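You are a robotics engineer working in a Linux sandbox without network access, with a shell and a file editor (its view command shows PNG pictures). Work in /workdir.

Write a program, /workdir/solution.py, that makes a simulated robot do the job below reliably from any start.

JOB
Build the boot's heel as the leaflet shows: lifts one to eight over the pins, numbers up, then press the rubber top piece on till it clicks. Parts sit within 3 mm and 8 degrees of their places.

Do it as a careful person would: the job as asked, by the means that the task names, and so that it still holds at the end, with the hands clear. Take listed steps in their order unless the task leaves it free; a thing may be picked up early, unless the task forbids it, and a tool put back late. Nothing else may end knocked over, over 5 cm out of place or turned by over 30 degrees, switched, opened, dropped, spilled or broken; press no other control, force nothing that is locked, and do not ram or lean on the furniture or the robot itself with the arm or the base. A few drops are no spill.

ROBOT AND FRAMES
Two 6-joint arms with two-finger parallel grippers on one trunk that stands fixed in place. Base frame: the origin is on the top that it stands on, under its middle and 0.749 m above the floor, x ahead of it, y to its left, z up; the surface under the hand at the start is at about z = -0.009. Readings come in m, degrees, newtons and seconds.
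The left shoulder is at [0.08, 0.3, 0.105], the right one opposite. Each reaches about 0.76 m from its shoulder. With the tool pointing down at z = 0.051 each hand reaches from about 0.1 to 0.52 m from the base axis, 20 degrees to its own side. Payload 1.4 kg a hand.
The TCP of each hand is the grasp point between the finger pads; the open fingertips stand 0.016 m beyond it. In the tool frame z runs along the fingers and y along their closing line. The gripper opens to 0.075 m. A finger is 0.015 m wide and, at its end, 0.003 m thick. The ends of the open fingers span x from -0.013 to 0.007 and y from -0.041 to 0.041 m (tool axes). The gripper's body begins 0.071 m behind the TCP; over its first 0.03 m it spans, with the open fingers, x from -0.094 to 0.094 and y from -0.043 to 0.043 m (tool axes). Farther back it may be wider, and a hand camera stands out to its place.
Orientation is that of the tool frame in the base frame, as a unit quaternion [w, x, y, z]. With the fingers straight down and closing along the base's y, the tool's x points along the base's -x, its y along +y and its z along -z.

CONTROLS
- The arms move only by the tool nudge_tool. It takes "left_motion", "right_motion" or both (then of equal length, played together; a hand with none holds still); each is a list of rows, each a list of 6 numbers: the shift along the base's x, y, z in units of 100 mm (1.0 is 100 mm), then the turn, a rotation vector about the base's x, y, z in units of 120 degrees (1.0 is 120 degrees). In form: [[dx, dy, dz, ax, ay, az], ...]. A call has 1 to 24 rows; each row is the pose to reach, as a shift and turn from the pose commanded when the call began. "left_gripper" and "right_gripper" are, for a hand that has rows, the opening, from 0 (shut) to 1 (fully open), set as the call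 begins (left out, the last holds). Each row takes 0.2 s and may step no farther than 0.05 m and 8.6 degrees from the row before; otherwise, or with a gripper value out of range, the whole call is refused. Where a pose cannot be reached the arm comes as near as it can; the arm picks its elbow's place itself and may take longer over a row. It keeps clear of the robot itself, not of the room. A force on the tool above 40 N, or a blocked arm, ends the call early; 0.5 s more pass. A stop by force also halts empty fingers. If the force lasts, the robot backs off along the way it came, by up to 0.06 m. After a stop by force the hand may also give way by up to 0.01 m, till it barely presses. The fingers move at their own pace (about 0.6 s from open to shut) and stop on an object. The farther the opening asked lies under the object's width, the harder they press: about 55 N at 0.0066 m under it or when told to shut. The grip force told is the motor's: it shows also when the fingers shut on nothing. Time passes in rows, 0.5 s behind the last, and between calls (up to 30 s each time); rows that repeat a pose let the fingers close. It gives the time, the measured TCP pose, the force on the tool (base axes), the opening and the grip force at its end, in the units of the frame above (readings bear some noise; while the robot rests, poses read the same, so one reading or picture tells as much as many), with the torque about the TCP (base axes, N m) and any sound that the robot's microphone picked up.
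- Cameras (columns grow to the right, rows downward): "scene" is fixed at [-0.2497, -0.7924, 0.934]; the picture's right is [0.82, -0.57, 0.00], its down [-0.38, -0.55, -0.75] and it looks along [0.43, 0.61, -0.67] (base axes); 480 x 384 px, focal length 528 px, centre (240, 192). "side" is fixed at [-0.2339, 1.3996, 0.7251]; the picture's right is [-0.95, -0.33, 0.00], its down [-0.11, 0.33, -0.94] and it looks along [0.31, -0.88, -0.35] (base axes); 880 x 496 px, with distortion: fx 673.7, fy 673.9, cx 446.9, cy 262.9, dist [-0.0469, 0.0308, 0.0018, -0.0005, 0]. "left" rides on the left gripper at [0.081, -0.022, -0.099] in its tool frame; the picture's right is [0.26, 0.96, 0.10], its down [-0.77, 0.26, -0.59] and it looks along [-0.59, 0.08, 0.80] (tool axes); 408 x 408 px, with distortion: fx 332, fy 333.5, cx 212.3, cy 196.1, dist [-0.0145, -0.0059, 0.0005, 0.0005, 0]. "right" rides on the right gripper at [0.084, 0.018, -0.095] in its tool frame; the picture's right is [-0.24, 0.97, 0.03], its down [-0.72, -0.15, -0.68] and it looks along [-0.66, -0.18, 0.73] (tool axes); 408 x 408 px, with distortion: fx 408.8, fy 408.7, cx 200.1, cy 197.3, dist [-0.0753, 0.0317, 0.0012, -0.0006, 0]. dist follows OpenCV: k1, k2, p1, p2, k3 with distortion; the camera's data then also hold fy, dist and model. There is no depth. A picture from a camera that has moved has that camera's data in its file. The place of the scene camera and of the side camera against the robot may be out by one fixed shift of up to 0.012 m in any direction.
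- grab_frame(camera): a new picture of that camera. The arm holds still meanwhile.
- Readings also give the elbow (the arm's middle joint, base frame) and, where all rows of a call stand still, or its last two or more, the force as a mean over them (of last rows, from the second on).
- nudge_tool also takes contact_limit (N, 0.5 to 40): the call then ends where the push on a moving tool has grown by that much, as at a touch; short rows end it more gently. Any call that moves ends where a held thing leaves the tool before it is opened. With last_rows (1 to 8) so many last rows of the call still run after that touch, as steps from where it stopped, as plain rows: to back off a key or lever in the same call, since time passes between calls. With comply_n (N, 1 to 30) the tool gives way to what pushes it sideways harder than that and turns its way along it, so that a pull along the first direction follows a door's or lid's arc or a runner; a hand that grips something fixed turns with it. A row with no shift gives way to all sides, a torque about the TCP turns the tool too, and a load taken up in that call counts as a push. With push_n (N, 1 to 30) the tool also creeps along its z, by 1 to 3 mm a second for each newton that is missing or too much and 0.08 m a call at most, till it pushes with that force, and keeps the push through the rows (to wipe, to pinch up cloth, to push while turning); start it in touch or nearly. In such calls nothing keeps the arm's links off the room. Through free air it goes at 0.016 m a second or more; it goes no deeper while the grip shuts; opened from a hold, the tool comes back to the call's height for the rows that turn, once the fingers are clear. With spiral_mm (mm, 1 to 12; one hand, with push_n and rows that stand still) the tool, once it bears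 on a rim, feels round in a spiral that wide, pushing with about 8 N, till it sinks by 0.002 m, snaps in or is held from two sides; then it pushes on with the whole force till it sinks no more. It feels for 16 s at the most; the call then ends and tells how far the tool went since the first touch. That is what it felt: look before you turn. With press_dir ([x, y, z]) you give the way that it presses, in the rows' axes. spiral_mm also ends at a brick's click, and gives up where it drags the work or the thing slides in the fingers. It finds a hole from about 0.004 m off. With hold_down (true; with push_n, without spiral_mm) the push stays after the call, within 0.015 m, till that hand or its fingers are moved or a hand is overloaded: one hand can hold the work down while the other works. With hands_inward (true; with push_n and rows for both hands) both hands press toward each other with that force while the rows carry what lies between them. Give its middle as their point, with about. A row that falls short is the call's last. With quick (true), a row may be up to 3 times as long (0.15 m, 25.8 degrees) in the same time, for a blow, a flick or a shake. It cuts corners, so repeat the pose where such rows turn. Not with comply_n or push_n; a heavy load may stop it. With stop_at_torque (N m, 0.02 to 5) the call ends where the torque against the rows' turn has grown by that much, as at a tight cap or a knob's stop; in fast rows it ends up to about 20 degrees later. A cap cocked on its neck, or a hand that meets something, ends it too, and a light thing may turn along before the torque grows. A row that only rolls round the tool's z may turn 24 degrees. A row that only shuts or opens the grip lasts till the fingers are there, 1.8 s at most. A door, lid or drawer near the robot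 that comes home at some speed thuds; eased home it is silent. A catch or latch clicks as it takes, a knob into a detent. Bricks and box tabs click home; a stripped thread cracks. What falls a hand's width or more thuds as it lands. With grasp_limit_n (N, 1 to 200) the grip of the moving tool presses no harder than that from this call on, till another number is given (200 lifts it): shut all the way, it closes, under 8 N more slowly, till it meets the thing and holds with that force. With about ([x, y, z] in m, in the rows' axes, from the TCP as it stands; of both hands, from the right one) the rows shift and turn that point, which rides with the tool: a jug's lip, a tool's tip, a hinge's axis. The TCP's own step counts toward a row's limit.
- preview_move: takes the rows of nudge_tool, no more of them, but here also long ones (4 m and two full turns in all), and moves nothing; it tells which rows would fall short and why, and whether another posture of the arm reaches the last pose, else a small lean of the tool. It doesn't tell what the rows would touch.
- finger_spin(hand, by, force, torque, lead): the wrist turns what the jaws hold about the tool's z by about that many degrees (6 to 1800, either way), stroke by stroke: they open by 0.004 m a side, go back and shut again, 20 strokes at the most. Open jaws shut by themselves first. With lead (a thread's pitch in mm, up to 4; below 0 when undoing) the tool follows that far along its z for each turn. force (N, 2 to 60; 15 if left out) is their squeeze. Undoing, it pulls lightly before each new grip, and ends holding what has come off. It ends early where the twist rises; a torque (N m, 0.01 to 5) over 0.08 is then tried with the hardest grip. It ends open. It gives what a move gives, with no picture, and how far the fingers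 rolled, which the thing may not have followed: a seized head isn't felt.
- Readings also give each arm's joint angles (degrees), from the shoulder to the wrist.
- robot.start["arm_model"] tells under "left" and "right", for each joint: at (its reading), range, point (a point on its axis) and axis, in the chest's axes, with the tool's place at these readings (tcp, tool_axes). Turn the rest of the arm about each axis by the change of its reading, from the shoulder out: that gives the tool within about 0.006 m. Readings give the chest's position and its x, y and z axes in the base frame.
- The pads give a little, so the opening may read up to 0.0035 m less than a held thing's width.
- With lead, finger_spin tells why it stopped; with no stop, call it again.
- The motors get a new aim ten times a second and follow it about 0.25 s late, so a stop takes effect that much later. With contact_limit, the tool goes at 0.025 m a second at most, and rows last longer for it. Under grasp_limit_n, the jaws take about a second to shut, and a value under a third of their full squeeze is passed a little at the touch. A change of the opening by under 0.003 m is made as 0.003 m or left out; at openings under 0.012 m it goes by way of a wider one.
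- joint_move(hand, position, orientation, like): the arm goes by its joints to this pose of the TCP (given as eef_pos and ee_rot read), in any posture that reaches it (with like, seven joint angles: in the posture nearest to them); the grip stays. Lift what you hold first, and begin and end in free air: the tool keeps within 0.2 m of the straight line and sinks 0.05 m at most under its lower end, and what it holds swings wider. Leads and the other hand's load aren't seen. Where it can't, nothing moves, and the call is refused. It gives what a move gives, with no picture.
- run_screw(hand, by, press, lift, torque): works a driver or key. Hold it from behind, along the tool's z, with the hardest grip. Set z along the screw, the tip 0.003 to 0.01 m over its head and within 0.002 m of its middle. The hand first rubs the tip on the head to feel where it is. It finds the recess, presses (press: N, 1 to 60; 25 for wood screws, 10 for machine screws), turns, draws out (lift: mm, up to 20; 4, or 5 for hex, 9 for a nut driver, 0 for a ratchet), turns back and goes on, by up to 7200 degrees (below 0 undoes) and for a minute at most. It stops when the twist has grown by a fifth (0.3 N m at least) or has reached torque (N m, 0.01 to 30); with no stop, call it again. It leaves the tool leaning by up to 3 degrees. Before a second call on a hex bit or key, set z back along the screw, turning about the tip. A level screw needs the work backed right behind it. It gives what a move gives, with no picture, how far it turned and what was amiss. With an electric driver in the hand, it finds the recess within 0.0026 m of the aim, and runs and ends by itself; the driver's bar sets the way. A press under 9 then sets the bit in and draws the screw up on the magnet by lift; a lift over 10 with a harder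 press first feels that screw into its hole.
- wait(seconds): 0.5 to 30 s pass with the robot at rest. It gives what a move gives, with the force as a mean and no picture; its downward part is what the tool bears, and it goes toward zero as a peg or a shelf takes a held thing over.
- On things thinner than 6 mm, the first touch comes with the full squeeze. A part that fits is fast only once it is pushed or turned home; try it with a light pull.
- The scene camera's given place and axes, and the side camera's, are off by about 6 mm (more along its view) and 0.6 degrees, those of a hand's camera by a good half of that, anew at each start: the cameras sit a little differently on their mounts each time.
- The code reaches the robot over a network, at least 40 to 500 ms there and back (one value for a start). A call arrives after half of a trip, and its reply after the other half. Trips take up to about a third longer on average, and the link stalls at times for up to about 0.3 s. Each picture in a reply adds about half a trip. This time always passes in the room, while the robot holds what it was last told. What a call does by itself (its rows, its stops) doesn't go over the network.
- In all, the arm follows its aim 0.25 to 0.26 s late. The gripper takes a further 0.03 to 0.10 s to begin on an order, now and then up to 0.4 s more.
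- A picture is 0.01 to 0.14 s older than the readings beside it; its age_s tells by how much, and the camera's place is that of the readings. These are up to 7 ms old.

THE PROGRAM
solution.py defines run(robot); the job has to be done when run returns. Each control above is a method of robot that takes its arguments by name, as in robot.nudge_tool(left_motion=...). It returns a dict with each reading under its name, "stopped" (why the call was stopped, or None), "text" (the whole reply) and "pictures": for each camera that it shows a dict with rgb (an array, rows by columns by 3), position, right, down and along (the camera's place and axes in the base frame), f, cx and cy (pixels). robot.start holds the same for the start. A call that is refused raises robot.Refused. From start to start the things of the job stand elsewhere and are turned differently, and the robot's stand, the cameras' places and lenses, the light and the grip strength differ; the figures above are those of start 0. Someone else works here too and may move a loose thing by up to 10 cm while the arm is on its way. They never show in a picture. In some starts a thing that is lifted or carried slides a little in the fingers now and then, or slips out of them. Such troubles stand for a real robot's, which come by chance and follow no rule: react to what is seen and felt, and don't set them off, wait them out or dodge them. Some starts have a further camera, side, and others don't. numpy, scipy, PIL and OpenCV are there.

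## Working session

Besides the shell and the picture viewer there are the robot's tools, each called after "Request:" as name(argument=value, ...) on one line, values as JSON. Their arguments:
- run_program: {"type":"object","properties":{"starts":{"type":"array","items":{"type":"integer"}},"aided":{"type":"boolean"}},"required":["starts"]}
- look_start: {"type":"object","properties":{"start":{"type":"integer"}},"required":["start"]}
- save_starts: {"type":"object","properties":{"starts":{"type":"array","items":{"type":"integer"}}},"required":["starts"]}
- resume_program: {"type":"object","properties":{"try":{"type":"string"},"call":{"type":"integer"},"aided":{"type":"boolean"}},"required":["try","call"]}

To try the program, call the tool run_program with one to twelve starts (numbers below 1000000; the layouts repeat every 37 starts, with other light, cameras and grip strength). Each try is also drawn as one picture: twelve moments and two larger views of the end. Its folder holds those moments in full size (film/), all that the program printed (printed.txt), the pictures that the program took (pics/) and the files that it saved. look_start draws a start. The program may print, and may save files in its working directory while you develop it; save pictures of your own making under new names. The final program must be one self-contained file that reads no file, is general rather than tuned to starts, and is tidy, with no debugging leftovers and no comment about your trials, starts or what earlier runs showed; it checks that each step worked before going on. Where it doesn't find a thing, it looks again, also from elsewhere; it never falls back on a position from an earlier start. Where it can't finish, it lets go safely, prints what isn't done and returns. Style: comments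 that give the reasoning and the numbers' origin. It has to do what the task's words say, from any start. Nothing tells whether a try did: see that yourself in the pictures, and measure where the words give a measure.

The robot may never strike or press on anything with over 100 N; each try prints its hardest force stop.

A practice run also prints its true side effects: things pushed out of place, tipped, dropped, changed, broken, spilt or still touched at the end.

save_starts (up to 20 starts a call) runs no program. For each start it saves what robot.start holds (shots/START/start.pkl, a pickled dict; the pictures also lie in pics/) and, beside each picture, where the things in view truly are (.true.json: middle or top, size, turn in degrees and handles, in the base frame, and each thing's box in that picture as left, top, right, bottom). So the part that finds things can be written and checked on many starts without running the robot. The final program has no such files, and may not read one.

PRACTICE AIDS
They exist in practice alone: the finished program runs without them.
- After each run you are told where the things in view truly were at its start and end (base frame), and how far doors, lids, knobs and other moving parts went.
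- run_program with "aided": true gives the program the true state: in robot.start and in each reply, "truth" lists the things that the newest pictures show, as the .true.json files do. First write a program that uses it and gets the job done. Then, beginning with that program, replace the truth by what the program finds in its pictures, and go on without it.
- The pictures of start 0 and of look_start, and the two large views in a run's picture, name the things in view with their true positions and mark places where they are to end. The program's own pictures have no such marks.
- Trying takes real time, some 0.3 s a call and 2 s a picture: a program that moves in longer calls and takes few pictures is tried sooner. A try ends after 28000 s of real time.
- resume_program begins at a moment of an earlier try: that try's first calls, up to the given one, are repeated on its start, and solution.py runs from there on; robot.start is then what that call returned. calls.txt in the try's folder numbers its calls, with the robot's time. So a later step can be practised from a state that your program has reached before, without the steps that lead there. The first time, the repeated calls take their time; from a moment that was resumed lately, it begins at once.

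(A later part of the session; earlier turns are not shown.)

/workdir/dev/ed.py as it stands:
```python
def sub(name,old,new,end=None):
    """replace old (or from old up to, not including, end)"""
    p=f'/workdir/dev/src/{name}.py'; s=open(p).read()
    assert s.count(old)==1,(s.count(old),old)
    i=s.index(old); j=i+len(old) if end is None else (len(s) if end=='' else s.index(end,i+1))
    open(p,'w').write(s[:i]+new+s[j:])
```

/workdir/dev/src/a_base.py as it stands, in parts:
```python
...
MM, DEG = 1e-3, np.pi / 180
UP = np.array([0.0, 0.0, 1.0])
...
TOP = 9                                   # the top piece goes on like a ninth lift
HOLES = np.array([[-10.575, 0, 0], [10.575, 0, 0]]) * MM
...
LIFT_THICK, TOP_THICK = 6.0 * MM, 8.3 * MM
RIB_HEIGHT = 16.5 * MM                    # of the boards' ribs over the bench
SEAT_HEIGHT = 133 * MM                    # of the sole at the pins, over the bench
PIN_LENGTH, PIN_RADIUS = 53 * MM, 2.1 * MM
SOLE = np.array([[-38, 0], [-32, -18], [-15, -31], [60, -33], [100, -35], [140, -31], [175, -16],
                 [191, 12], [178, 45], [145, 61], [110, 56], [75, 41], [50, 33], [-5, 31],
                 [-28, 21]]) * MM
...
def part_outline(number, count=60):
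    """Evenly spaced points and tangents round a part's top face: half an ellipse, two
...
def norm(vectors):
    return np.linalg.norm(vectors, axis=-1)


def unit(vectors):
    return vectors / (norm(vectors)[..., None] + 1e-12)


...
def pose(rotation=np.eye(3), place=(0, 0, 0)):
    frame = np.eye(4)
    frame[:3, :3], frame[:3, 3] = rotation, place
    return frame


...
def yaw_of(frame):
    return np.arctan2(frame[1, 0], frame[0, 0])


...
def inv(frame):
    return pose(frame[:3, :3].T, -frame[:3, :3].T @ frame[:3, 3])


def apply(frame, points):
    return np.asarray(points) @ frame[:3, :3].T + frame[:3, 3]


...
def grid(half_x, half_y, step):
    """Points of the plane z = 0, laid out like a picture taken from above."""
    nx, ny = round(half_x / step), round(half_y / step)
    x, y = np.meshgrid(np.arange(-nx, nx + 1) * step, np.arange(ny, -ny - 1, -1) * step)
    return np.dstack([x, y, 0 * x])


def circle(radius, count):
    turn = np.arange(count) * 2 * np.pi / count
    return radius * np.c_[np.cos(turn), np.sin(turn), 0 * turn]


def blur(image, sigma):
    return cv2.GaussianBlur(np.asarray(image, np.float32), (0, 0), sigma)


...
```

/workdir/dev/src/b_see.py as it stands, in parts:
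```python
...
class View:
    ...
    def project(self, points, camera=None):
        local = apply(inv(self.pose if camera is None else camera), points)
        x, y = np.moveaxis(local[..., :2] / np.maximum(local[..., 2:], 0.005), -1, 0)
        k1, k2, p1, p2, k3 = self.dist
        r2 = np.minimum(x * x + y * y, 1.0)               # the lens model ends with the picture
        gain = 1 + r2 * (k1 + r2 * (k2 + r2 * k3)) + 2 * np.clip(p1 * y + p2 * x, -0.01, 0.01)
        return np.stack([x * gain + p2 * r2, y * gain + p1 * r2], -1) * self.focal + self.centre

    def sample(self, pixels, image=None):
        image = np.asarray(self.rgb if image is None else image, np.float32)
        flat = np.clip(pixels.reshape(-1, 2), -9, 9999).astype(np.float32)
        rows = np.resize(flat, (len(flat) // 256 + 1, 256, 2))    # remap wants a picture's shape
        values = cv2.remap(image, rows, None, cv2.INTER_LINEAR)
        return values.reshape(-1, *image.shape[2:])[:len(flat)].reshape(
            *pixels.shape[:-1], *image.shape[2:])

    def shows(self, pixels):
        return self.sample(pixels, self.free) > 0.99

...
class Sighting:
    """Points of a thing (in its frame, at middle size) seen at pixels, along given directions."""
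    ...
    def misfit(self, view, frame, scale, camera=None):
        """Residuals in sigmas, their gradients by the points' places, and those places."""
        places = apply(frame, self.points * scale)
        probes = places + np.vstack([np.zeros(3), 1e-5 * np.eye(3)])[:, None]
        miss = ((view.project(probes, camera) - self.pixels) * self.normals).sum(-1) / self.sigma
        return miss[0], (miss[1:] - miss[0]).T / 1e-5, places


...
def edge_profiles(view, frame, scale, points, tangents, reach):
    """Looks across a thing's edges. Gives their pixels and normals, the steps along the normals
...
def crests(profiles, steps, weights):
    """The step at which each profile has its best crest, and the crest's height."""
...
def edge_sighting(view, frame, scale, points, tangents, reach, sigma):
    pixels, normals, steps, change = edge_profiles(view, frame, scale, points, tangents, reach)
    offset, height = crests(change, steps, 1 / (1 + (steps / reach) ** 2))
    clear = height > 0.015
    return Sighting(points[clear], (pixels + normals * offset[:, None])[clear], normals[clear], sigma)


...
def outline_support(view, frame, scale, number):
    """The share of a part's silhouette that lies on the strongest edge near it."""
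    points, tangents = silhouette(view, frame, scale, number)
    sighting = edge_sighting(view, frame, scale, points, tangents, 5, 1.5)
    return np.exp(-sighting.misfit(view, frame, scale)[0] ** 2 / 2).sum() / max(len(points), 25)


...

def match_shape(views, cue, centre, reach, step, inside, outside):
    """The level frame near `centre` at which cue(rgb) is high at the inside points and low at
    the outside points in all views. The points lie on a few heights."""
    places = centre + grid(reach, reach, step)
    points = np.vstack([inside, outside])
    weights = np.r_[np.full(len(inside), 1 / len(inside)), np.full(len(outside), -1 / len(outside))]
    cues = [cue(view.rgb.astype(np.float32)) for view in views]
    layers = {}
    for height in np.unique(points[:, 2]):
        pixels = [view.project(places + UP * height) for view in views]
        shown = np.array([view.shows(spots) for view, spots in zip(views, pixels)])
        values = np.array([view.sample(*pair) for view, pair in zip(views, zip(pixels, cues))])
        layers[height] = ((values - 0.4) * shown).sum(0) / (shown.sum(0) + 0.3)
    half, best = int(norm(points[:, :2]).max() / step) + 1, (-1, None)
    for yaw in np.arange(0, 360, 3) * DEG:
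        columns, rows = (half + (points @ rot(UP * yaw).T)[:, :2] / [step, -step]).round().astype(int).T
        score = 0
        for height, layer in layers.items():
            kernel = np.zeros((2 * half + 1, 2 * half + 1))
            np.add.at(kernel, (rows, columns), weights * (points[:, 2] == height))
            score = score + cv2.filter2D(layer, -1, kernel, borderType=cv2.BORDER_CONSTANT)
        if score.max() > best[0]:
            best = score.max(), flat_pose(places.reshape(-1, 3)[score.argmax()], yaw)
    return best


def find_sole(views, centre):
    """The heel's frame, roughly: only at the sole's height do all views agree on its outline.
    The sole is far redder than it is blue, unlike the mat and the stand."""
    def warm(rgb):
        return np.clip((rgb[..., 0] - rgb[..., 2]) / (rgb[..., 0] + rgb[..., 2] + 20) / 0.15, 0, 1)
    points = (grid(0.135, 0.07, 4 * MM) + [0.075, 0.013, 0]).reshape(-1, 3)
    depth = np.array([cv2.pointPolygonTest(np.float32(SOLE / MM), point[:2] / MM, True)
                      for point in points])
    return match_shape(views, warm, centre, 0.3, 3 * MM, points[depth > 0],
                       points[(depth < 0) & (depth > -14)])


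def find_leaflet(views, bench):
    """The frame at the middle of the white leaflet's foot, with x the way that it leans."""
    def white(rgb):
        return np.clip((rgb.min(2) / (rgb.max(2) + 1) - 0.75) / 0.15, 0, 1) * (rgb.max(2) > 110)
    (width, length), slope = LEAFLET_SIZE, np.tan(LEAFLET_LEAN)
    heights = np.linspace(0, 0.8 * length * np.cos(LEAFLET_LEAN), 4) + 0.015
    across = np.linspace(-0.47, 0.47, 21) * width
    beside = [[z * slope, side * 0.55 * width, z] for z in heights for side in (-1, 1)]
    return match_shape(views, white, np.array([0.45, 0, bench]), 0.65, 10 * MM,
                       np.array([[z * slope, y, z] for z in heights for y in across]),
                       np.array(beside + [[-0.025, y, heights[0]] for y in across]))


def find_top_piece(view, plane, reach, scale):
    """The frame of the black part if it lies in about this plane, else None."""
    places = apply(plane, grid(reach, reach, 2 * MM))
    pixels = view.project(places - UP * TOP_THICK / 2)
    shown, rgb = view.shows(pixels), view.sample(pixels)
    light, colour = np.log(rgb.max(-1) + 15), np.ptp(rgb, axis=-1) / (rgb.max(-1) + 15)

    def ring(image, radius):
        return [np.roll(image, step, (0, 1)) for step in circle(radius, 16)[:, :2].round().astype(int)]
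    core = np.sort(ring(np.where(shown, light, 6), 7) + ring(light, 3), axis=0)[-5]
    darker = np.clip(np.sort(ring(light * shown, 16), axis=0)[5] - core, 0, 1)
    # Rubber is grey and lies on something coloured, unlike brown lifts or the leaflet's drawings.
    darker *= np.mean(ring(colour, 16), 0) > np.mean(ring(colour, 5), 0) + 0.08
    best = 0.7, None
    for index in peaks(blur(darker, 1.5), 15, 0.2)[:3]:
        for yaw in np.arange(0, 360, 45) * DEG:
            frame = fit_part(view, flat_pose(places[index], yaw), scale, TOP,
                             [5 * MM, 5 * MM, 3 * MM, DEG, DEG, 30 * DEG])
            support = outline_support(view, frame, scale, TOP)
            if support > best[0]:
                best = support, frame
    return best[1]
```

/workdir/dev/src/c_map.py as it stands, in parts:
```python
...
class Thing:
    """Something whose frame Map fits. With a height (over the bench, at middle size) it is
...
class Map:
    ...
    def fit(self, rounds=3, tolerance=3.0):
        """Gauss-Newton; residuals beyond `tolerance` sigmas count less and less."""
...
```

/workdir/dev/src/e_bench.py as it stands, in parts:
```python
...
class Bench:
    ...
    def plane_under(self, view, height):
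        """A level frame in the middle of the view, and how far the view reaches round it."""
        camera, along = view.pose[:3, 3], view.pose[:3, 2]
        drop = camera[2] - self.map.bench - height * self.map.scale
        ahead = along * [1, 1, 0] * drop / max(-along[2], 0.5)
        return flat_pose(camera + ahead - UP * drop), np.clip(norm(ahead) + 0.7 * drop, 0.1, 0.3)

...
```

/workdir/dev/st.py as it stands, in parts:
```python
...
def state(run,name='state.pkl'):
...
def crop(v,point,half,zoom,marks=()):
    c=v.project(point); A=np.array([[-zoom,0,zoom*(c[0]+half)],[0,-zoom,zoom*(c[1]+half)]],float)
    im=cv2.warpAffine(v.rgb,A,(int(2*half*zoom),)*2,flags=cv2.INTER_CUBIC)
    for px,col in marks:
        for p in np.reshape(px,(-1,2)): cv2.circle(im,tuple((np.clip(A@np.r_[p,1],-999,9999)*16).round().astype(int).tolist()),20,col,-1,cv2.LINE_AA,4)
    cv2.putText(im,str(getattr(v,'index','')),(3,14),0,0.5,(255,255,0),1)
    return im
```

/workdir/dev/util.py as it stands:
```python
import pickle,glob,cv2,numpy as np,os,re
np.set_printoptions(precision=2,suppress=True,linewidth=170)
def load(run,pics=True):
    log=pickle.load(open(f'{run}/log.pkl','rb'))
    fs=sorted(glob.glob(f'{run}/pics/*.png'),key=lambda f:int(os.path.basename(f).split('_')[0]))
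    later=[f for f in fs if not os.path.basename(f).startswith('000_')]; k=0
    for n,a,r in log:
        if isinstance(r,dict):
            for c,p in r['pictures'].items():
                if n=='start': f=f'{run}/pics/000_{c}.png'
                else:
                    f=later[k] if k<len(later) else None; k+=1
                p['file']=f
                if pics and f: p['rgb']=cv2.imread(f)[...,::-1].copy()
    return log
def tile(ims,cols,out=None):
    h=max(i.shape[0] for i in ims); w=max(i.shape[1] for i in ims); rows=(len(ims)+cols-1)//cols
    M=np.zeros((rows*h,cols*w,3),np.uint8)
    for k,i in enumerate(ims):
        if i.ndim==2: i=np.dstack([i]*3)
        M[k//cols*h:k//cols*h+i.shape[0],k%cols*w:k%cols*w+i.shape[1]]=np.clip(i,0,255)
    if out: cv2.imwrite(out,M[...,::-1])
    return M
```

Request:
run_program(starts=[0,14,21,28])

```text
start 0: the program ran to its end; ended at 165 s after 86 calls; force stops 0; side effects: heel bench shoe was pushed out of place; picture: runs/009_start0/film.png
truly, at the start (base frame, m): heel lift middle [0.218, -0.31, 0.011], turned 93.0 degrees; heel lift middle [0.338, 0.285, 0.011], turned 59.0 degrees; heel lift middle [0.321, -0.249, 0.011], turned -119.0 degrees; heel lift middle [0.303, 0.211, 0.011], turned 60.0 degrees; heel lift middle [0.378, 0.176, 0.011], turned 69.0 degrees; heel lift middle [0.293, -0.335, 0.011], turned -110.0 degrees; heel lift middle [0.411, 0.256, 0.011], turned 55.0 degrees; heel lift middle [0.234, -0.238, 0.011], turned 54.0 degrees; rubber top piece middle [0.153, 0.173, -0.004], turned 57.0 degrees; ribbed board middle [0.362, 0.234, 0.0], turned -111.0 degrees; ribbed board middle [0.265, -0.286, 0.0], turned -103.0 degrees; sneaker middle [0.55, -0.458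, 0.038], turned 57.0 degrees; heel leaflet middle [0.568, -0.099, 0.122], turned -113.0 degrees; sealed cement tin middle [0.795, 0.199, 0.058], turned 54.0 degrees
truly, at the end (base frame, m): heel lift middle [0.218, -0.31, 0.011], turned 93.0 degrees; heel lift middle [0.338, 0.285, 0.011], turned 59.0 degrees; heel lift middle [0.321, -0.249, 0.011], turned -119.0 degrees; heel lift middle [0.303, 0.211, 0.011], turned 60.0 degrees; heel lift middle [0.378, 0.176, 0.011], turned 69.0 degrees; heel lift middle [0.293, -0.335, 0.011], turned -110.0 degrees; heel lift middle [0.411, 0.256, 0.011], turned 55.0 degrees; heel lift middle [0.234, -0.238, 0.011], turned 54.0 degrees; rubber top piece middle [0.153, 0.173, -0.004], turned 57.0 degrees; ribbed board middle [0.362, 0.234, 0.0], turned -111.0 degrees; heel leaflet middle [0.575, -0.107, 0.122], turned -110.0 degrees; ribbed board middle [0.265, -0.286, 0.0], turned -103.0 degrees; sneaker middle [0.529, -0.533, 0.038], turned 111.0 degrees
[1, 2, 3, 4, 5, 6, 7, 8, 9] [303.   24.  124.9] 0.988 t 6
right [3, 2]
left [3, 0]

start 14: the program ran to its end; ended at 161 s after 82 calls; force stops 0; side effects: none; picture: runs/009_start14/film.png
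truly, at the start (base frame, m): heel lift middle [0.41, -0.395, 0.019], turned 174.0 degrees; heel lift middle [0.078, 0.085, 0.019], turned 145.0 degrees; heel lift middle [0.199, 0.084, 0.019], turned 121.0 degrees; heel lift middle [0.133, 0.027, 0.019], turned -23.0 degrees; heel lift middle [0.362, -0.286, 0.019], turned -10.0 degrees; heel lift middle [0.44, -0.317, 0.019], turned -35.0 degrees; heel lift middle [0.334, -0.369, 0.019], turned 154.0 degrees; heel lift middle [0.145, 0.149, 0.019], turned -56.0 degrees; rubber top piece middle [0.016, -0.171, 0.003], turned 171.0 degrees; ribbed board middle [0.383, -0.342, 0.008], turned -24.0 degrees; sealed cement tin middle [0.333, 0.487, 0.059], turned 86.0 degrees; heel leaflet middle [0.514, 0.142, 0.134], turned -46.0 degrees; ribbed board middle [0.14, 0.083, 0.008], turned -48.0 degrees
truly, at the end (base frame, m): heel lift middle [0.41, -0.395, 0.019], turned 174.0 degrees; heel lift middle [0.078, 0.085, 0.019], turned 145.0 degrees; heel lift middle [0.199, 0.084, 0.019], turned 121.0 degrees; heel lift middle [0.133, 0.027, 0.019], turned -23.0 degrees; heel lift middle [0.362, -0.286, 0.019], turned -10.0 degrees; heel lift middle [0.44, -0.317, 0.019], turned -35.0 degrees; heel lift middle [0.334, -0.369, 0.019], turned 154.0 degrees; heel lift middle [0.145, 0.149, 0.019], turned -56.0 degrees; rubber top piece middle [0.016, -0.171, 0.003], turned 171.0 degrees; ribbed board middle [0.14, 0.083, 0.008], turned -48.0 degrees; heel leaflet middle [0.514, 0.142, 0.134], turned -46.0 degrees; ribbed board middle [0.383, -0.342, 0.008], turned -24.0 degrees
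[1, 2, 3, 4, 5, 6, 7, 8, 9] [226.2 -30.  129.9] 0.968 t 5
right [2, 2]
left [2, 0]

start 21: the program ran to its end; ended at 132 s after 81 calls; force stops 0; side effects: none; picture: runs/009_start21/film.png
truly, at the start (base frame, m): heel lift middle [0.201, -0.093, 0.009], turned 46.0 degrees; heel lift middle [0.236, 0.403, 0.009], turned 91.0 degrees; heel lift middle [0.243, 0.489, 0.009], turned 82.0 degrees; heel lift middle [0.312, -0.053, 0.009], turned 44.0 degrees; heel lift middle [0.326, 0.404, 0.009], turned -121.0 degrees; heel lift middle [0.281, -0.141, 0.009], turned 72.0 degrees; heel lift middle [0.233, -0.019, 0.009], turned -136.0 degrees; heel lift middle [0.329, 0.488, 0.009], turned -102.0 degrees; rubber top piece middle [0.46, 0.638, -0.005], turned 160.0 degrees; sneaker middle [0.568, -0.307, 0.037], turned 106.0 degrees; ribbed board middle [0.282, 0.447, -0.001], turned -94.0 degrees; ribbed board middle [0.257, -0.079, -0.001], turned -114.0 degrees
truly, at the end (base frame, m): heel lift middle [0.201, -0.093, 0.009], turned 46.0 degrees; heel lift middle [0.236, 0.403, 0.009], turned 91.0 degrees; heel lift middle [0.243, 0.489, 0.009], turned 82.0 degrees; heel lift middle [0.326, 0.404, 0.009], turned -121.0 degrees; heel lift middle [0.281, -0.141, 0.009], turned 72.0 degrees; heel lift middle [0.233, -0.019, 0.009], turned -136.0 degrees; heel lift middle [0.329, 0.488, 0.009], turned -102.0 degrees; rubber top piece middle [0.46, 0.638, -0.005], turned 160.0 degrees; ribbed board middle [0.282, 0.447, -0.001], turned -94.0 degrees; heel leaflet middle [0.599, 0.123, 0.133], turned -94.0 degrees; ribbed board middle [0.257, -0.079, -0.001], turned -114.0 degrees
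[1, 2, 3, 4, 5, 6, 7, 8, 9] [347.9 250.6 121. ] 1.005 t 5
right [1, 2]
left [3, 0]

start 28: the program ran to its end; ended at 170 s after 84 calls; force stops 0; side effects: none; picture: runs/009_start28/film.png
truly, at the start (base frame, m): heel lift middle [0.437, -0.591, 0.012], turned -66.0 degrees; heel lift middle [0.329, -0.07, 0.012], turned -114.0 degrees; heel lift middle [0.237, -0.063, 0.012], turned -102.0 degrees; heel lift middle [0.507, -0.489, 0.012], turned -79.0 degrees; heel lift middle [0.239, 0.019, 0.012], turned 84.0 degrees; heel lift middle [0.527, -0.572, 0.012], turned -81.0 degrees; heel lift middle [0.333, 0.015, 0.012], turned -98.0 degrees; heel lift middle [0.427, -0.524, 0.012], turned 94.0 degrees; rubber top piece middle [0.503, -0.145, -0.003], turned 125.0 degrees; sealed cement tin middle [0.536, 0.29, 0.053], turned 75.0 degrees; ribbed board middle [0.284, -0.028, 0.001], turned -93.0 degrees; ribbed board middle [0.477, -0.544, 0.001], turned -77.0 degrees; heel leaflet middle [0.667, -0.059, 0.135], turned -51.0 degrees
truly, at the end (base frame, m): heel lift middle [0.437, -0.591, 0.012], turned -66.0 degrees; heel lift middle [0.329, -0.07, 0.012], turned -114.0 degrees; heel lift middle [0.237, -0.063, 0.012], turned -102.0 degrees; heel lift middle [0.507, -0.489, 0.012], turned -79.0 degrees; heel lift middle [0.239, 0.019, 0.012], turned 84.0 degrees; heel lift middle [0.527, -0.572, 0.012], turned -81.0 degrees; heel lift middle [0.333, 0.015, 0.012], turned -98.0 degrees; heel lift middle [0.427, -0.524, 0.012], turned 94.0 degrees; rubber top piece middle [0.492, -0.222, -0.003], turned 127.0 degrees; heel leaflet middle [0.667, -0.059, 0.135], turned -51.0 degrees; ribbed board middle [0.284, -0.028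, 0.001], turned -93.0 degrees; sealed cement tin middle [0.536, 0.29, 0.053], turned 75.0 degrees; ribbed board middle [0.477, -0.544, 0.001], turned -77.0 degrees
[1, 2, 3, 4, 5, 6, 7, 8, 9] [ 367.9 -233.   124.4] 1.019 t 6
right [3, 2]
left [1, 1]
```

```bash
cd /workdir/dev && export OMP_NUM_THREADS=1 && cat > /tmp/t.py <<'E'
import sys; sys.path.insert(0,'/workdir/dev')
from st import *
ims=[]
for s in(0,14,21,28):
    b,V=state(f'009_start{s}')
    for v in V[:28]:
        f=find_top_piece(v,*b.plane_under(v,TOP_THICK),b.map.scale)
        if f is not None: print(s,v.index,f[:3,3]*1000,round(yaw_of(f)/DEG),'%.2f'%outline_support(v,f,b.map.scale,TOP))
    for v in V[28:]:
        im=v.rgb.copy()
        for p in np.vstack([v.project(apply(b.heel.frame,np.vstack([HOLES,HOLES+UP*PIN_LENGTH])*b.map.scale)),v.project(apply(b.parts[TOP].frame,part_outline(TOP,20)[0]*b.map.scale))]): cv2.circle(im,tuple(np.clip(p,-99,999).round().astype(int).tolist()),2,(255,0,255),-1)
        ims.append(cv2.resize(im[::-1,::-1],None,fx=.55,fy=.55,interpolation=cv2.INTER_AREA))
tile(ims,7,'/tmp/o.png')
E
python3 /tmp/t.py
```

```text
0 3 [147.11 169.87   0.49] 57 0.94
0 4 [146.95 169.72   0.15] 57 0.99
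0 5 [146.76 169.69   1.26] 58 0.95
0 7 [147.01 169.71   0.85] 57 0.99
0 18 [146.95 169.66   0.94] 56 0.95
0 19 [146.62 169.17   1.77] 60 0.91
0 21 [147.01 169.84   0.29] 57 0.99
0 22 [261.48 -11.82  -0.26] -158 0.72
0 25 [ 551.12 -561.3     1.92] 81 0.72
14 4 [  25.67 -171.52    4.05] 171 0.99
14 5 [  26.06 -171.2     4.47] 171 0.99
14 7 [  25.9  -171.6     3.99] 171 0.99
21 0 [460.86 645.38  -1.49] 160 0.94
21 12 [461.93 645.81  -2.85] 160 0.92
21 25 [ 665.07 -405.03   -2.04] -161 0.77
28 9 [ 510.09 -140.55    0.84] 126 0.98
28 15 [ 510.4  -141.23    0.53] 126 0.99
28 16 [ 510.38 -141.01    0.57] 126 0.99
28 23 [ 510.08 -141.41    0.83] 126 0.99
28 24 [ 510.61 -140.91    0.32] 126 0.99
28 25 [ 354.38 -224.95   -0.17] 174 0.71
```

View /tmp/o.png

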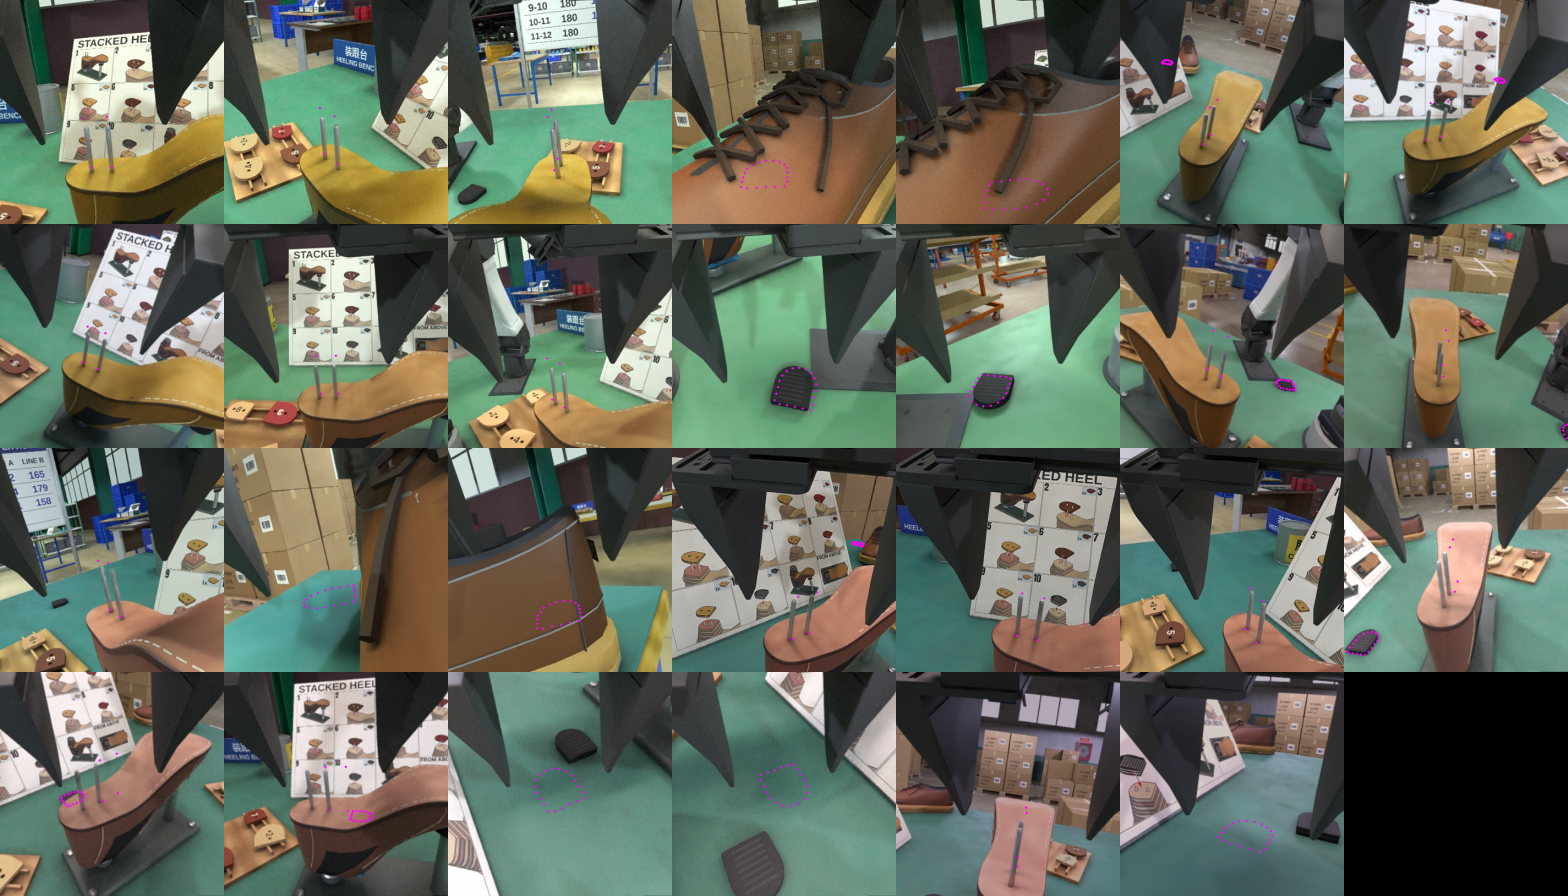

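```bash
cd /workdir/dev && export OMP_NUM_THREADS=1 && python3 - <<'E'
from ed import sub
sub('b_see','best = 0.7, None','best = 0.86, None')
sub('b_see','def match_shape','''def pin_sighting(view, heel, scale, covered, reach):
    """The pins' middles, each midway between two edges, where no lift covers them."""
    heights = np.arange(covered + 2 * MM, PIN_LENGTH - 3 * MM, 3 * MM)
    points = (HOLES[:, None] + UP * heights[:, None]).reshape(-1, 3)
    distance = apply(inv(view.pose), apply(heel, points.mean(0)))[2]
    half = round(2 * PIN_RADIUS * scale * view.focal[0] / distance)     # in half pixels
    pixels, normals, steps, change = edge_profiles(view, heel, scale, points, UP, reach + half // 2)
    both, steps = np.sqrt(change[:, :-2 * half] * change[:, 2 * half:]), steps[half:-half]
    # Both pins are off by about the same, which keeps one from being taken for the other.
    first, second = np.minimum(both, 0.06).reshape(2, len(heights), -1).mean(1)
    score = (first[:, None] + second) / (1 + ((steps[:, None] - steps) / 12) ** 2)
    shifts = np.repeat(steps[list(np.unravel_index(score.argmax(), score.shape))], len(heights))
    offset, height = crests(both, steps, abs(steps - shifts[:, None]) <= 2)
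    apart = abs((pixels[len(heights)] - pixels[0]) @ normals[0]) > 1.5 * half
    clear = (height > 0.015) & apart
    return Sighting(points[clear], (pixels + normals * offset[:, None])[clear], normals[clear], 0.7)


def pin_end_sighting(view, heel, scale, reach):
    """Where the pins' near sides meet the bare sole, and their tips."""
    toward = unit(apply(inv(heel), view.pose[:3, 3]) * [1, 1, 0])
    points = np.vstack([HOLES + toward * PIN_RADIUS, HOLES + UP * PIN_LENGTH])
    return edge_sighting(view, heel, scale, points, np.cross(UP, toward), reach, 0.7)


def match_shape''')
E
cat > /tmp/t.py <<'E'
import sys; sys.path.insert(0,'/workdir/dev')
from st import *
ims=[]
for s in(0,14,21,28):
    b,V=state(f'009_start{s}'); M=b.map
    W=[v for v in V[28:] if norm(v.pose[:3,3]-b.heel.frame[:3,3])<0.26 and v.pose[2,3]>0.17]
    for reach in(16,6,4):
        for v in W: v.sightings=[(b.heel,pin_sighting(v,b.heel.frame,M.scale,0,reach))]
        M.fit(2,30); M.fit()
    for reach in(14,5):
        for v in W: v.sightings=v.sightings[:1]+[(b.heel,pin_end_sighting(v,b.heel.frame,M.scale,reach))]
        M.fit(2,10); M.fit()
    print(s,b.heel.frame[:3,3]*1000,(b.heel.frame[2,3]-M.bench)/M.scale*1000,yaw_of(b.heel.frame)/DEG,M.scale)
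    for v in W:
        m=[sg.misfit(v,t.frame,M.scale)[0]*0.7 for t,sg in v.sightings]; print('  ',v.index,len(m[0]),'%.2f'%m[0].std() if len(m[0]) else '',m[1],v.jitter/DEG)
    for v in W[:2]+W[-1:]:
        ims.append(crop(v,apply(b.heel.frame,UP*0.027),66,3,[(sg.pixels,(255,0,255)) for t,sg in v.sightings[1:]]+[(v.project(apply(t.frame,sg.points*M.scale)),(0,0,255)) for t,sg in v.sightings]))
tile(ims,4,'/tmp/o.png')
E
python3 /tmp/t.py
```

```text
0 [305.15  23.6  115.36] 125.28924646152281 -101.44750166628322 0.9835769754400213
   28 31 0.45 [-0.8  -0.64  5.53  0.9 ] [ 0.03  0.02  0.01 -0.01 -0.01 -0.  ]
   29 30 0.36 [ 0.49  0.69 -1.57  0.06] [-0.04 -0.    0.01  0.02  0.01  0.  ]
   30 0  [ 0.36  0.7  -0.91 -0.55] [-0.01 -0.02 -0.01 -0.   -0.   -0.  ]
   33 31 0.33 [ 1.22  1.04 -2.08 -2.27] [-0.01 -0.02 -0.02 -0.01  0.   -0.  ]
   34 31 0.23 [-2.34 -2.09  2.36  2.59] [-0.03  0.01  0.01 -0.    0.01 -0.  ]
   35 31 0.27 [ 0.25  0.3   4.96 -1.98] [ 0.02  0.01  0.01  0.02 -0.01  0.  ]
14 [227.03 -23.43 114.67] 122.5776683066738 -46.149476558651834 0.9637479844333376
   28 28 0.49 [-1.28 -1.22  2.27  1.29] [ 0.01  0.01  0.01 -0.    0.01 -0.  ]
   29 28 0.42 [ 0.96  1.06 -1.28 -1.2 ] [-0.01 -0.01 -0.    0.01  0.    0.  ]
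   32 29 0.29 [ 0.43  0.41 -0.73  0.16] [-0.01  0.    0.01  0.01  0.01 -0.  ]
   33 0  [ 1.05  0.93 -0.84 -1.31] [ 0.   -0.01 -0.    0.01 -0.    0.  ]
21 [350.31 249.02 114.29] 124.5938121540887 -101.66098383078992 0.9947889266278388
   28 28 0.54 [ 0.21 -0.23  0.04] [-0.03  0.    0.    0.    0.02 -0.01]
   31 31 0.33 [-0.38 -0.11  0.24  0.44] [-0.02  0.01  0.   -0.01  0.    0.  ]
   32 30 0.14 [ 0.4   0.62  0.06 -1.47] [-0.01 -0.   -0.    0.01  0.01 -0.  ]
   33 30 0.56 [ 0.91  1.12 -0.91 -0.82] [ 0.03 -0.01 -0.    0.   -0.03  0.01]
28 [ 371.39 -232.74  127.26] 135.71911716731898 -42.92232429369163 1.036484445235927
   28 0  [0.05] [ 0.  0.  0.  0. -0. -0.]
   29 21 0.65 [-4.55  4.13  0.4 ] [-0.08  0.01  0.02  0.01  0.04 -0.  ]
   30 22 0.66 [-0.01 -0.69] [ 0.08 -0.01 -0.01  0.   -0.05  0.  ]
   33 0  [-0.39  0.43] [-0.  0.  0.  0. -0.  0.]
```

View /tmp/o.png

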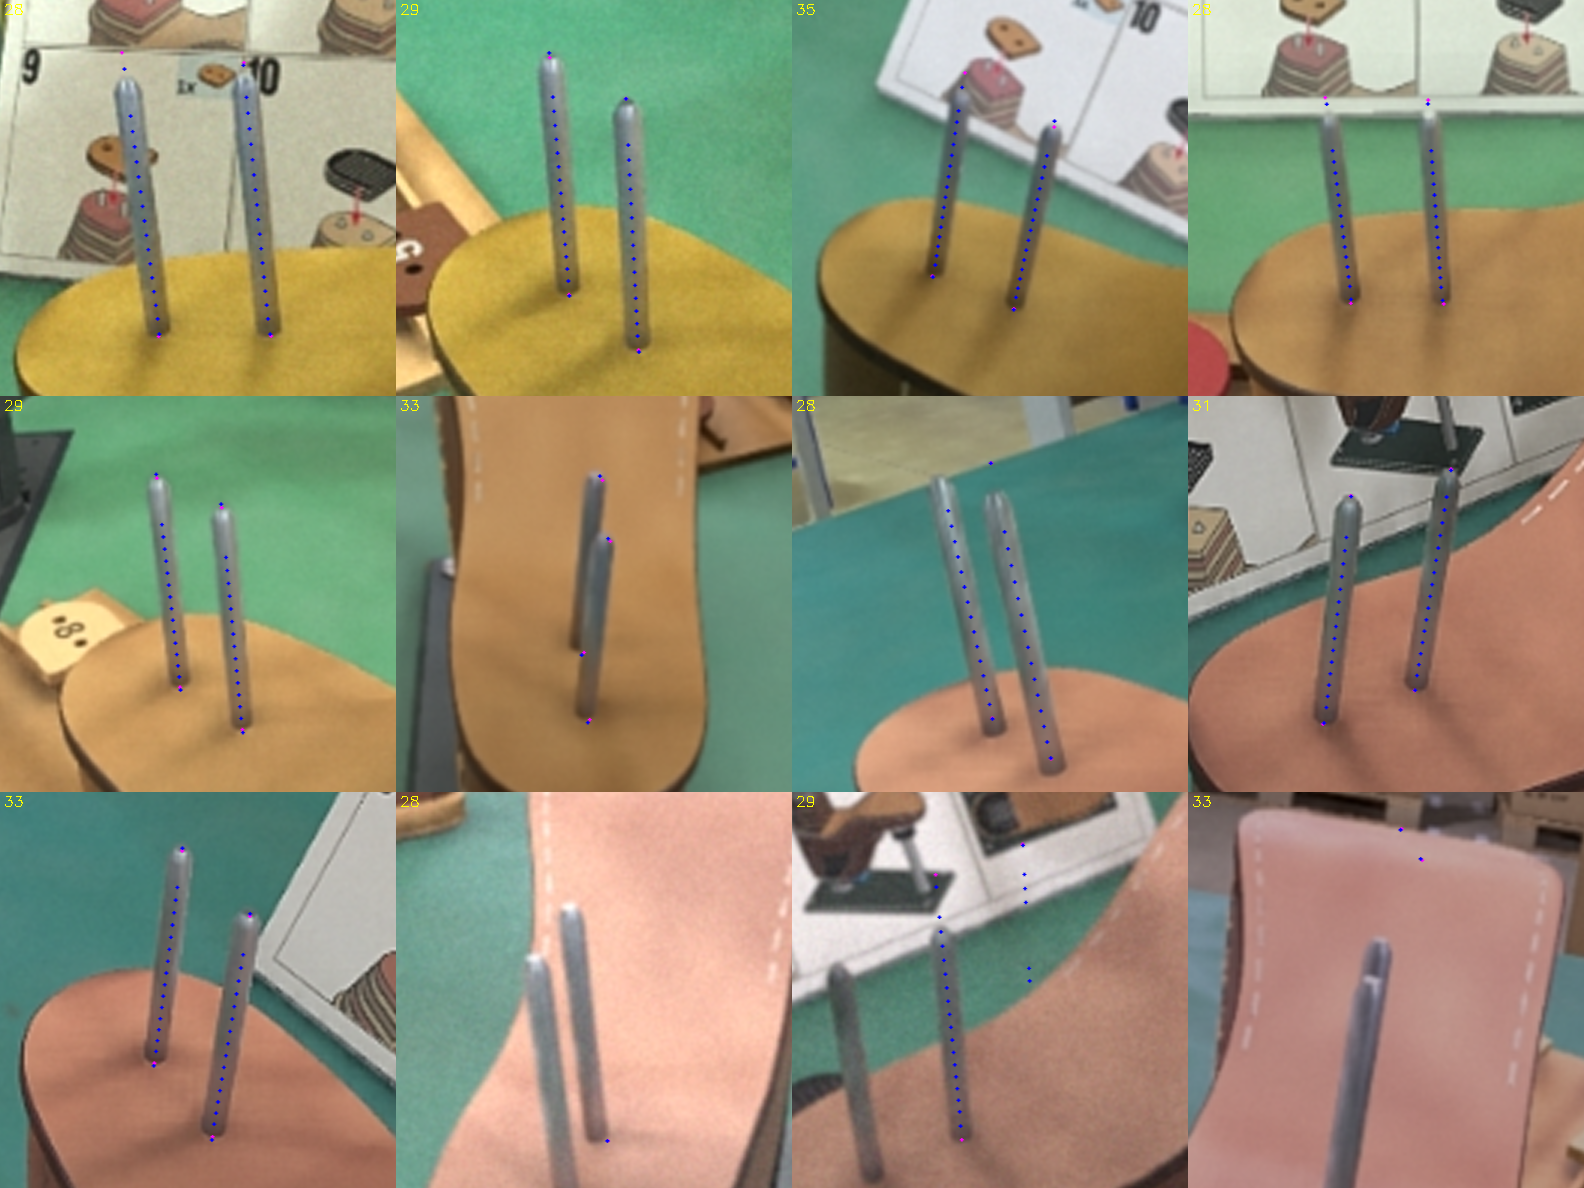

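```bash
cd /workdir/dev && export OMP_NUM_THREADS=1 && python3 - <<'E'
from ed import sub
sub('a_base','SEAT_HEIGHT = 133','SEAT_HEIGHT = 124')
sub('a_base','53 * MM, 2.1 * MM','52.2 * MM, 2.0 * MM')
sub('b_see','def pin_sighting','''def pin_sighting(view, heel, scale, covered, reach):
    """The pins' sides above the height up to which lifts cover them; on the bare sole also the
    pins' feet. Their tips are left out: they shine, and melt into the leaflet behind them."""
    camera = apply(inv(heel), view.pose[:3, 3])
    toward = unit(camera * [1, 1, 0])
    across = np.cross(UP, toward)
    sides = sorted((hole + way * PIN_RADIUS * across for hole in HOLES for way in (-1, 1)),
                   key=across.dot)
    if abs(HOLES[0] @ across) < PIN_RADIUS + MM:          # one pin stands before the other
        sides = sides[::3]
    points = np.array([side + UP * height for side in sides
                       for height in np.arange(covered + MM, PIN_LENGTH - 3 * MM, 3 * MM)])
    pixels, normals, steps, change = edge_profiles(view, heel, scale, points, UP, reach)
    shift = steps[np.sqrt(change).sum(0).argmax()]
    offset, height = crests(change, steps, abs(steps - shift) <= 2)
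    clear = height > 0.015
    sighting = Sighting(points[clear], (pixels + normals * offset[:, None])[clear], normals[clear], 1)
    if not covered:
        heel = heel @ pose(place=across * shift * norm(camera - 0.025 * UP) / view.focal[0] * -1)
        feet = edge_sighting(view, heel, scale, HOLES + toward * PIN_RADIUS, across, reach, 0.5)
        sighting += feet
    return sighting


''','def match_shape')
sub('b_see','def match_shape(views, cue, centre, reach, step, inside, outside):','def match_shape(views, cue, centre, reach, step, inside, outside, yaws=np.arange(0, 360, 3) * DEG):')
sub('b_see','for yaw in np.arange(0, 360, 3) * DEG:','for yaw in yaws:')
sub('b_see','def find_sole','''def warmth(rgb):
    """The sole is far redder than it is blue, unlike the mat, the stand and the pins."""
    return (rgb[..., 0] - rgb[..., 2]) / (rgb[..., 0] + rgb[..., 2] + 20) / 0.15


def find_heel(views, centre, scale):
    """The heel's frame: first by the sole's outline, then by the two thin grey pins on it."""
    def thin_grey(rgb):
        return np.clip(cv2.morphologyEx(blur(warmth(rgb), 0.7), cv2.MORPH_BLACKHAT,
                                        np.ones((11, 11))), 0, 1)
    points = (grid(0.135, 0.07, 4 * MM) + [0.075, 0.013, 0]).reshape(-1, 3)
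    points[:, 2] = np.digitize(points[:, 0], [0.05, 0.09]) * 0.01       # the forefoot is higher
    depth = np.array([cv2.pointPolygonTest(np.float32(SOLE / MM), point[:2] / MM, True)
                      for point in points])
    sole = match_shape(views, lambda rgb: np.clip(warmth(rgb), 0, 1), centre, 0.3, 3 * MM,
                       points[depth > 0] * scale, points[(depth < 0) & (depth > -14)] * scale)[1]
    views = [view for view in views if view.shows(view.project(sole[:3, 3]))]
    pins = np.vstack([HOLES * scale + UP * height * MM for height in (2, 7, 12, 20)])
    around = np.vstack([pin + circle(6 * MM, 4) for pin in pins[:2]] + [pins[:2] - UP * 9 * MM] * 4)
    return max((match_shape(views, thin_grey, sole[:3, 3] + UP * height * MM, 32 * MM, 0.7 * MM, pins,
                            around, yaw_of(sole) + np.arange(-8, 9) * DEG)
                for height in range(-8, 9, 2)), key=lambda match: match[0]), sole


''','def find_leaflet')
E
cat > /tmp/t.py <<'E'
import sys; sys.path.insert(0,'/workdir/dev')
from st import *
ims=[]
for s in(0,14,21,28):
    b,V=state(f'009_start{s}'); M=b.map
    c=b.heel.frame[:3,3].copy(); c[2]=M.bench+SEAT_HEIGHT*M.scale; t0=time.time()
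    (sc,F),S=find_heel(V[:28],c,M.scale); b.heel=Thing(F,SEAT_HEIGHT,5*MM); t1=time.time()
    W=[v for v in V[28:] if norm(v.pose[:3,3]-b.heel.frame[:3,3])<0.26 and v.pose[2,3]>0.17]
    for reach in(16,6,4):
        for v in W: v.sightings=[(b.heel,pin_sighting(v,b.heel.frame,M.scale,0,reach))]
        M.fit(2,30); M.fit()
    H=b.heel.frame
    print(s,'%.2f t%.1f'%(sc,t1-t0),H[:3,3]*1000,'%.1f %.1f %.3f'%((H[2,3]-M.bench)/M.scale*1000,yaw_of(H)/DEG,M.scale),[(apply(inv(H),X[:3,3])*1000,round(yaw_of(inv(H)@X)/DEG,1).item()) for X in(S,F)])
    for v in W:
        t,sg=v.sightings[0]; m=sg.misfit(v,t.frame,M.scale)[0]*sg.sigma; k=sg.sigma==1; ac=np.cross(UP,unit(apply(inv(H),v.pose[:3,3])*[1,1,0])); way=np.sign((sg.points-HOLES[(sg.points[:,0]>0)*1])@ac)
        print('  ',v.index,len(m),'%.2f r%.2f'%(m[k].std(),(m*way)[k].mean()),m[~k],v.jitter/DEG)
    G=grid(0.14,0.07,0.4*MM)+[0.07,0,0]; G[...,2]=np.interp(G[...,0],[0.03,0.11],[0,0.02]); P=apply(H,G*M.scale); acc=0;w=0
    for v in V[:28]:
        px=v.project(P); ok=v.shows(px)[...,None]; acc=acc+v.sample(px)*ok; w=w+ok
    im=(acc/np.maximum(w,1)).astype(np.uint8)
    f=lambda p:(np.c_[175+p[:,0]/.4e-3,175-p[:,1]/.4e-3]).round().astype(np.int32)
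    cv2.polylines(im,[f(SOLE)],True,(0,0,255)); cv2.polylines(im,[f(part_outline(1)[0])],True,(0,0,255)); ims.append(im)
tile(ims,2,'/tmp/o.png')
E
python3 /tmp/t.py
```

```text
Traceback (most recent call last):
  File "/tmp/t.py", line 7, in <module>
    (sc,F),S=find_heel(V[:28],c,M.scale); b.heel=Thing(F,SEAT_HEIGHT,5*MM); t1=time.time()
             ~~~~~~~~~^^^^^^^^^^^^^^^^^^
  File "<string>", line 540, in find_heel
  File "<string>", line 270, in shows
  File "<string>", line 266, in sample
TypeError: reshape() takes exactly 1 argument (0 given)
```

View /tmp/o.png

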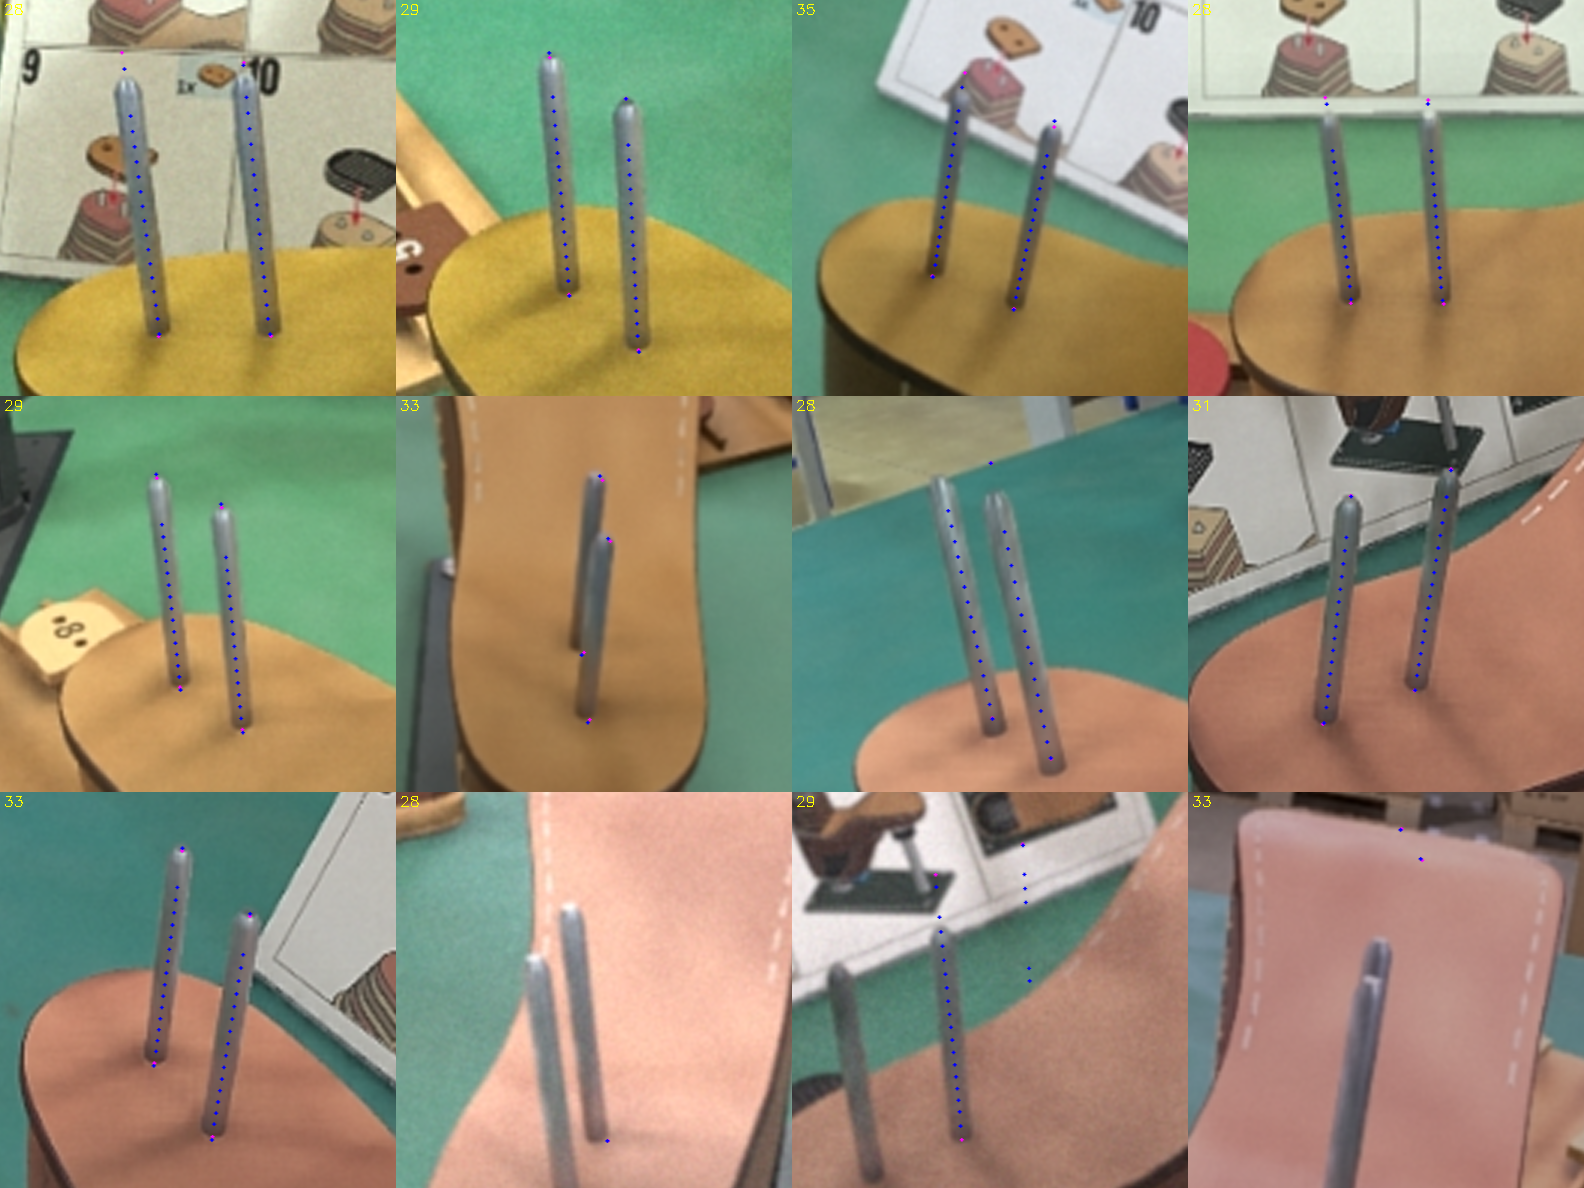

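```bash
cd /workdir/dev && export OMP_NUM_THREADS=1 && rm -f /tmp/o.png && python3 - <<'E'
from ed import sub
sub('b_see','*pixels.shape[:-1], *image.shape[2:])','pixels.shape[:-1] + image.shape[2:])')
sub('b_see',' / view.focal[0] * -1)',' / view.focal[0])')
E
python3 /tmp/t.py
```

```text
0 0.37 t1.9 [305.96  23.57 116.29] 126.2 -101.9 0.990 [(array([-0.43, -0.06, -1.89]), -3.1), (array([0.94, 0.22, 6.11]), -1.1)]
   28 70 0.83 r-0.61 [-0.14  0.27] [ 0.01  0.01  0.01  0.01 -0.01  0.  ]
   29 70 0.71 r-0.48 [-0.32  0.35] [-0.05  0.   -0.   -0.01  0.02  0.  ]
   30 36 0.25 r-0.19 [-0.08 -0.01] [ 0.05 -0.01 -0.01 -0.   -0.02 -0.01]
   33 70 0.31 r-0.29 [ 0.12 -0.1 ] [ 0.  0. -0. -0.  0. -0.]
   34 70 0.47 r-0.36 [-0.14 -0.  ] [-0.02 -0.01 -0.01 -0.01  0.   -0.  ]
   35 70 0.45 r-0.33 [0.   0.04] [ 0.02  0.    0.01  0.01 -0.01  0.  ]
14 0.35 t1.9 [227.7  -23.64 117.44] 124.8 -46.1 0.967 [(array([ 3.47, -1.22, -0.71]), -1.9), (array([-0.54,  0.68,  7.28]), -1.9)]
   28 70 0.61 r-0.42 [-0.07 -0.13] [-0.01 -0.01 -0.01 -0.01  0.01 -0.  ]
   29 70 0.65 r-0.29 [0.02 0.13] [0.01 0.01 0.01 0.02 0.   0.  ]
   32 69 0.60 r-0.48 [-0.07  0.06] [-0.01 -0.   -0.    0.    0.    0.01]
   33 36 0.26 r-0.23 [0.02 0.03] [ 0.02  0.    0.    0.   -0.   -0.01]
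21 0.32 t1.8 [350.47 249.55 117.09] 127.6 -102.0 0.998 [(array([-4.64,  2.51, -4.46]), -3.0), (array([-2.98,  1.43, -2.46]), -1.0)]
   28 69 0.91 r-0.45 [ 0.01 -0.01] [-0.02  0.   -0.   -0.01  0.01 -0.  ]
   31 69 0.80 r-0.63 [-0.05 -0.06] [ 0.03 -0.   -0.01 -0.01 -0.02 -0.  ]
   32 70 0.67 r-0.63 [-0.09  0.05] [-0.03 -0.    0.    0.01  0.02 -0.  ]
   33 70 0.74 r-0.42 [-0.03  0.21] [ 0.01  0.01  0.01  0.01 -0.02  0.01]
28 0.26 t1.9 [ 356.92 -211.52  120.28] 126.2 -54.7 1.017 [(array([ 8.88, -3.91, -2.31]), 0.7), (array([1.44, 1.35, 5.68]), -2.3)]
   28 70 0.52 r-0.45 [0.13 0.13] [-0.01  0.01  0.02  0.03 -0.01  0.  ]
   29 69 0.53 r-0.41 [-0.05 -0.1 ] [-0.01 -0.01 -0.01 -0.01  0.01  0.  ]
   30 69 0.64 r-0.44 [-0.17  0.04] [ 0.01 -0.   -0.01 -0.01 -0.01  0.  ]
   33 35 0.50 r-0.15 [-0.] [-0.03 -0.   -0.   -0.    0.01  0.01]
```

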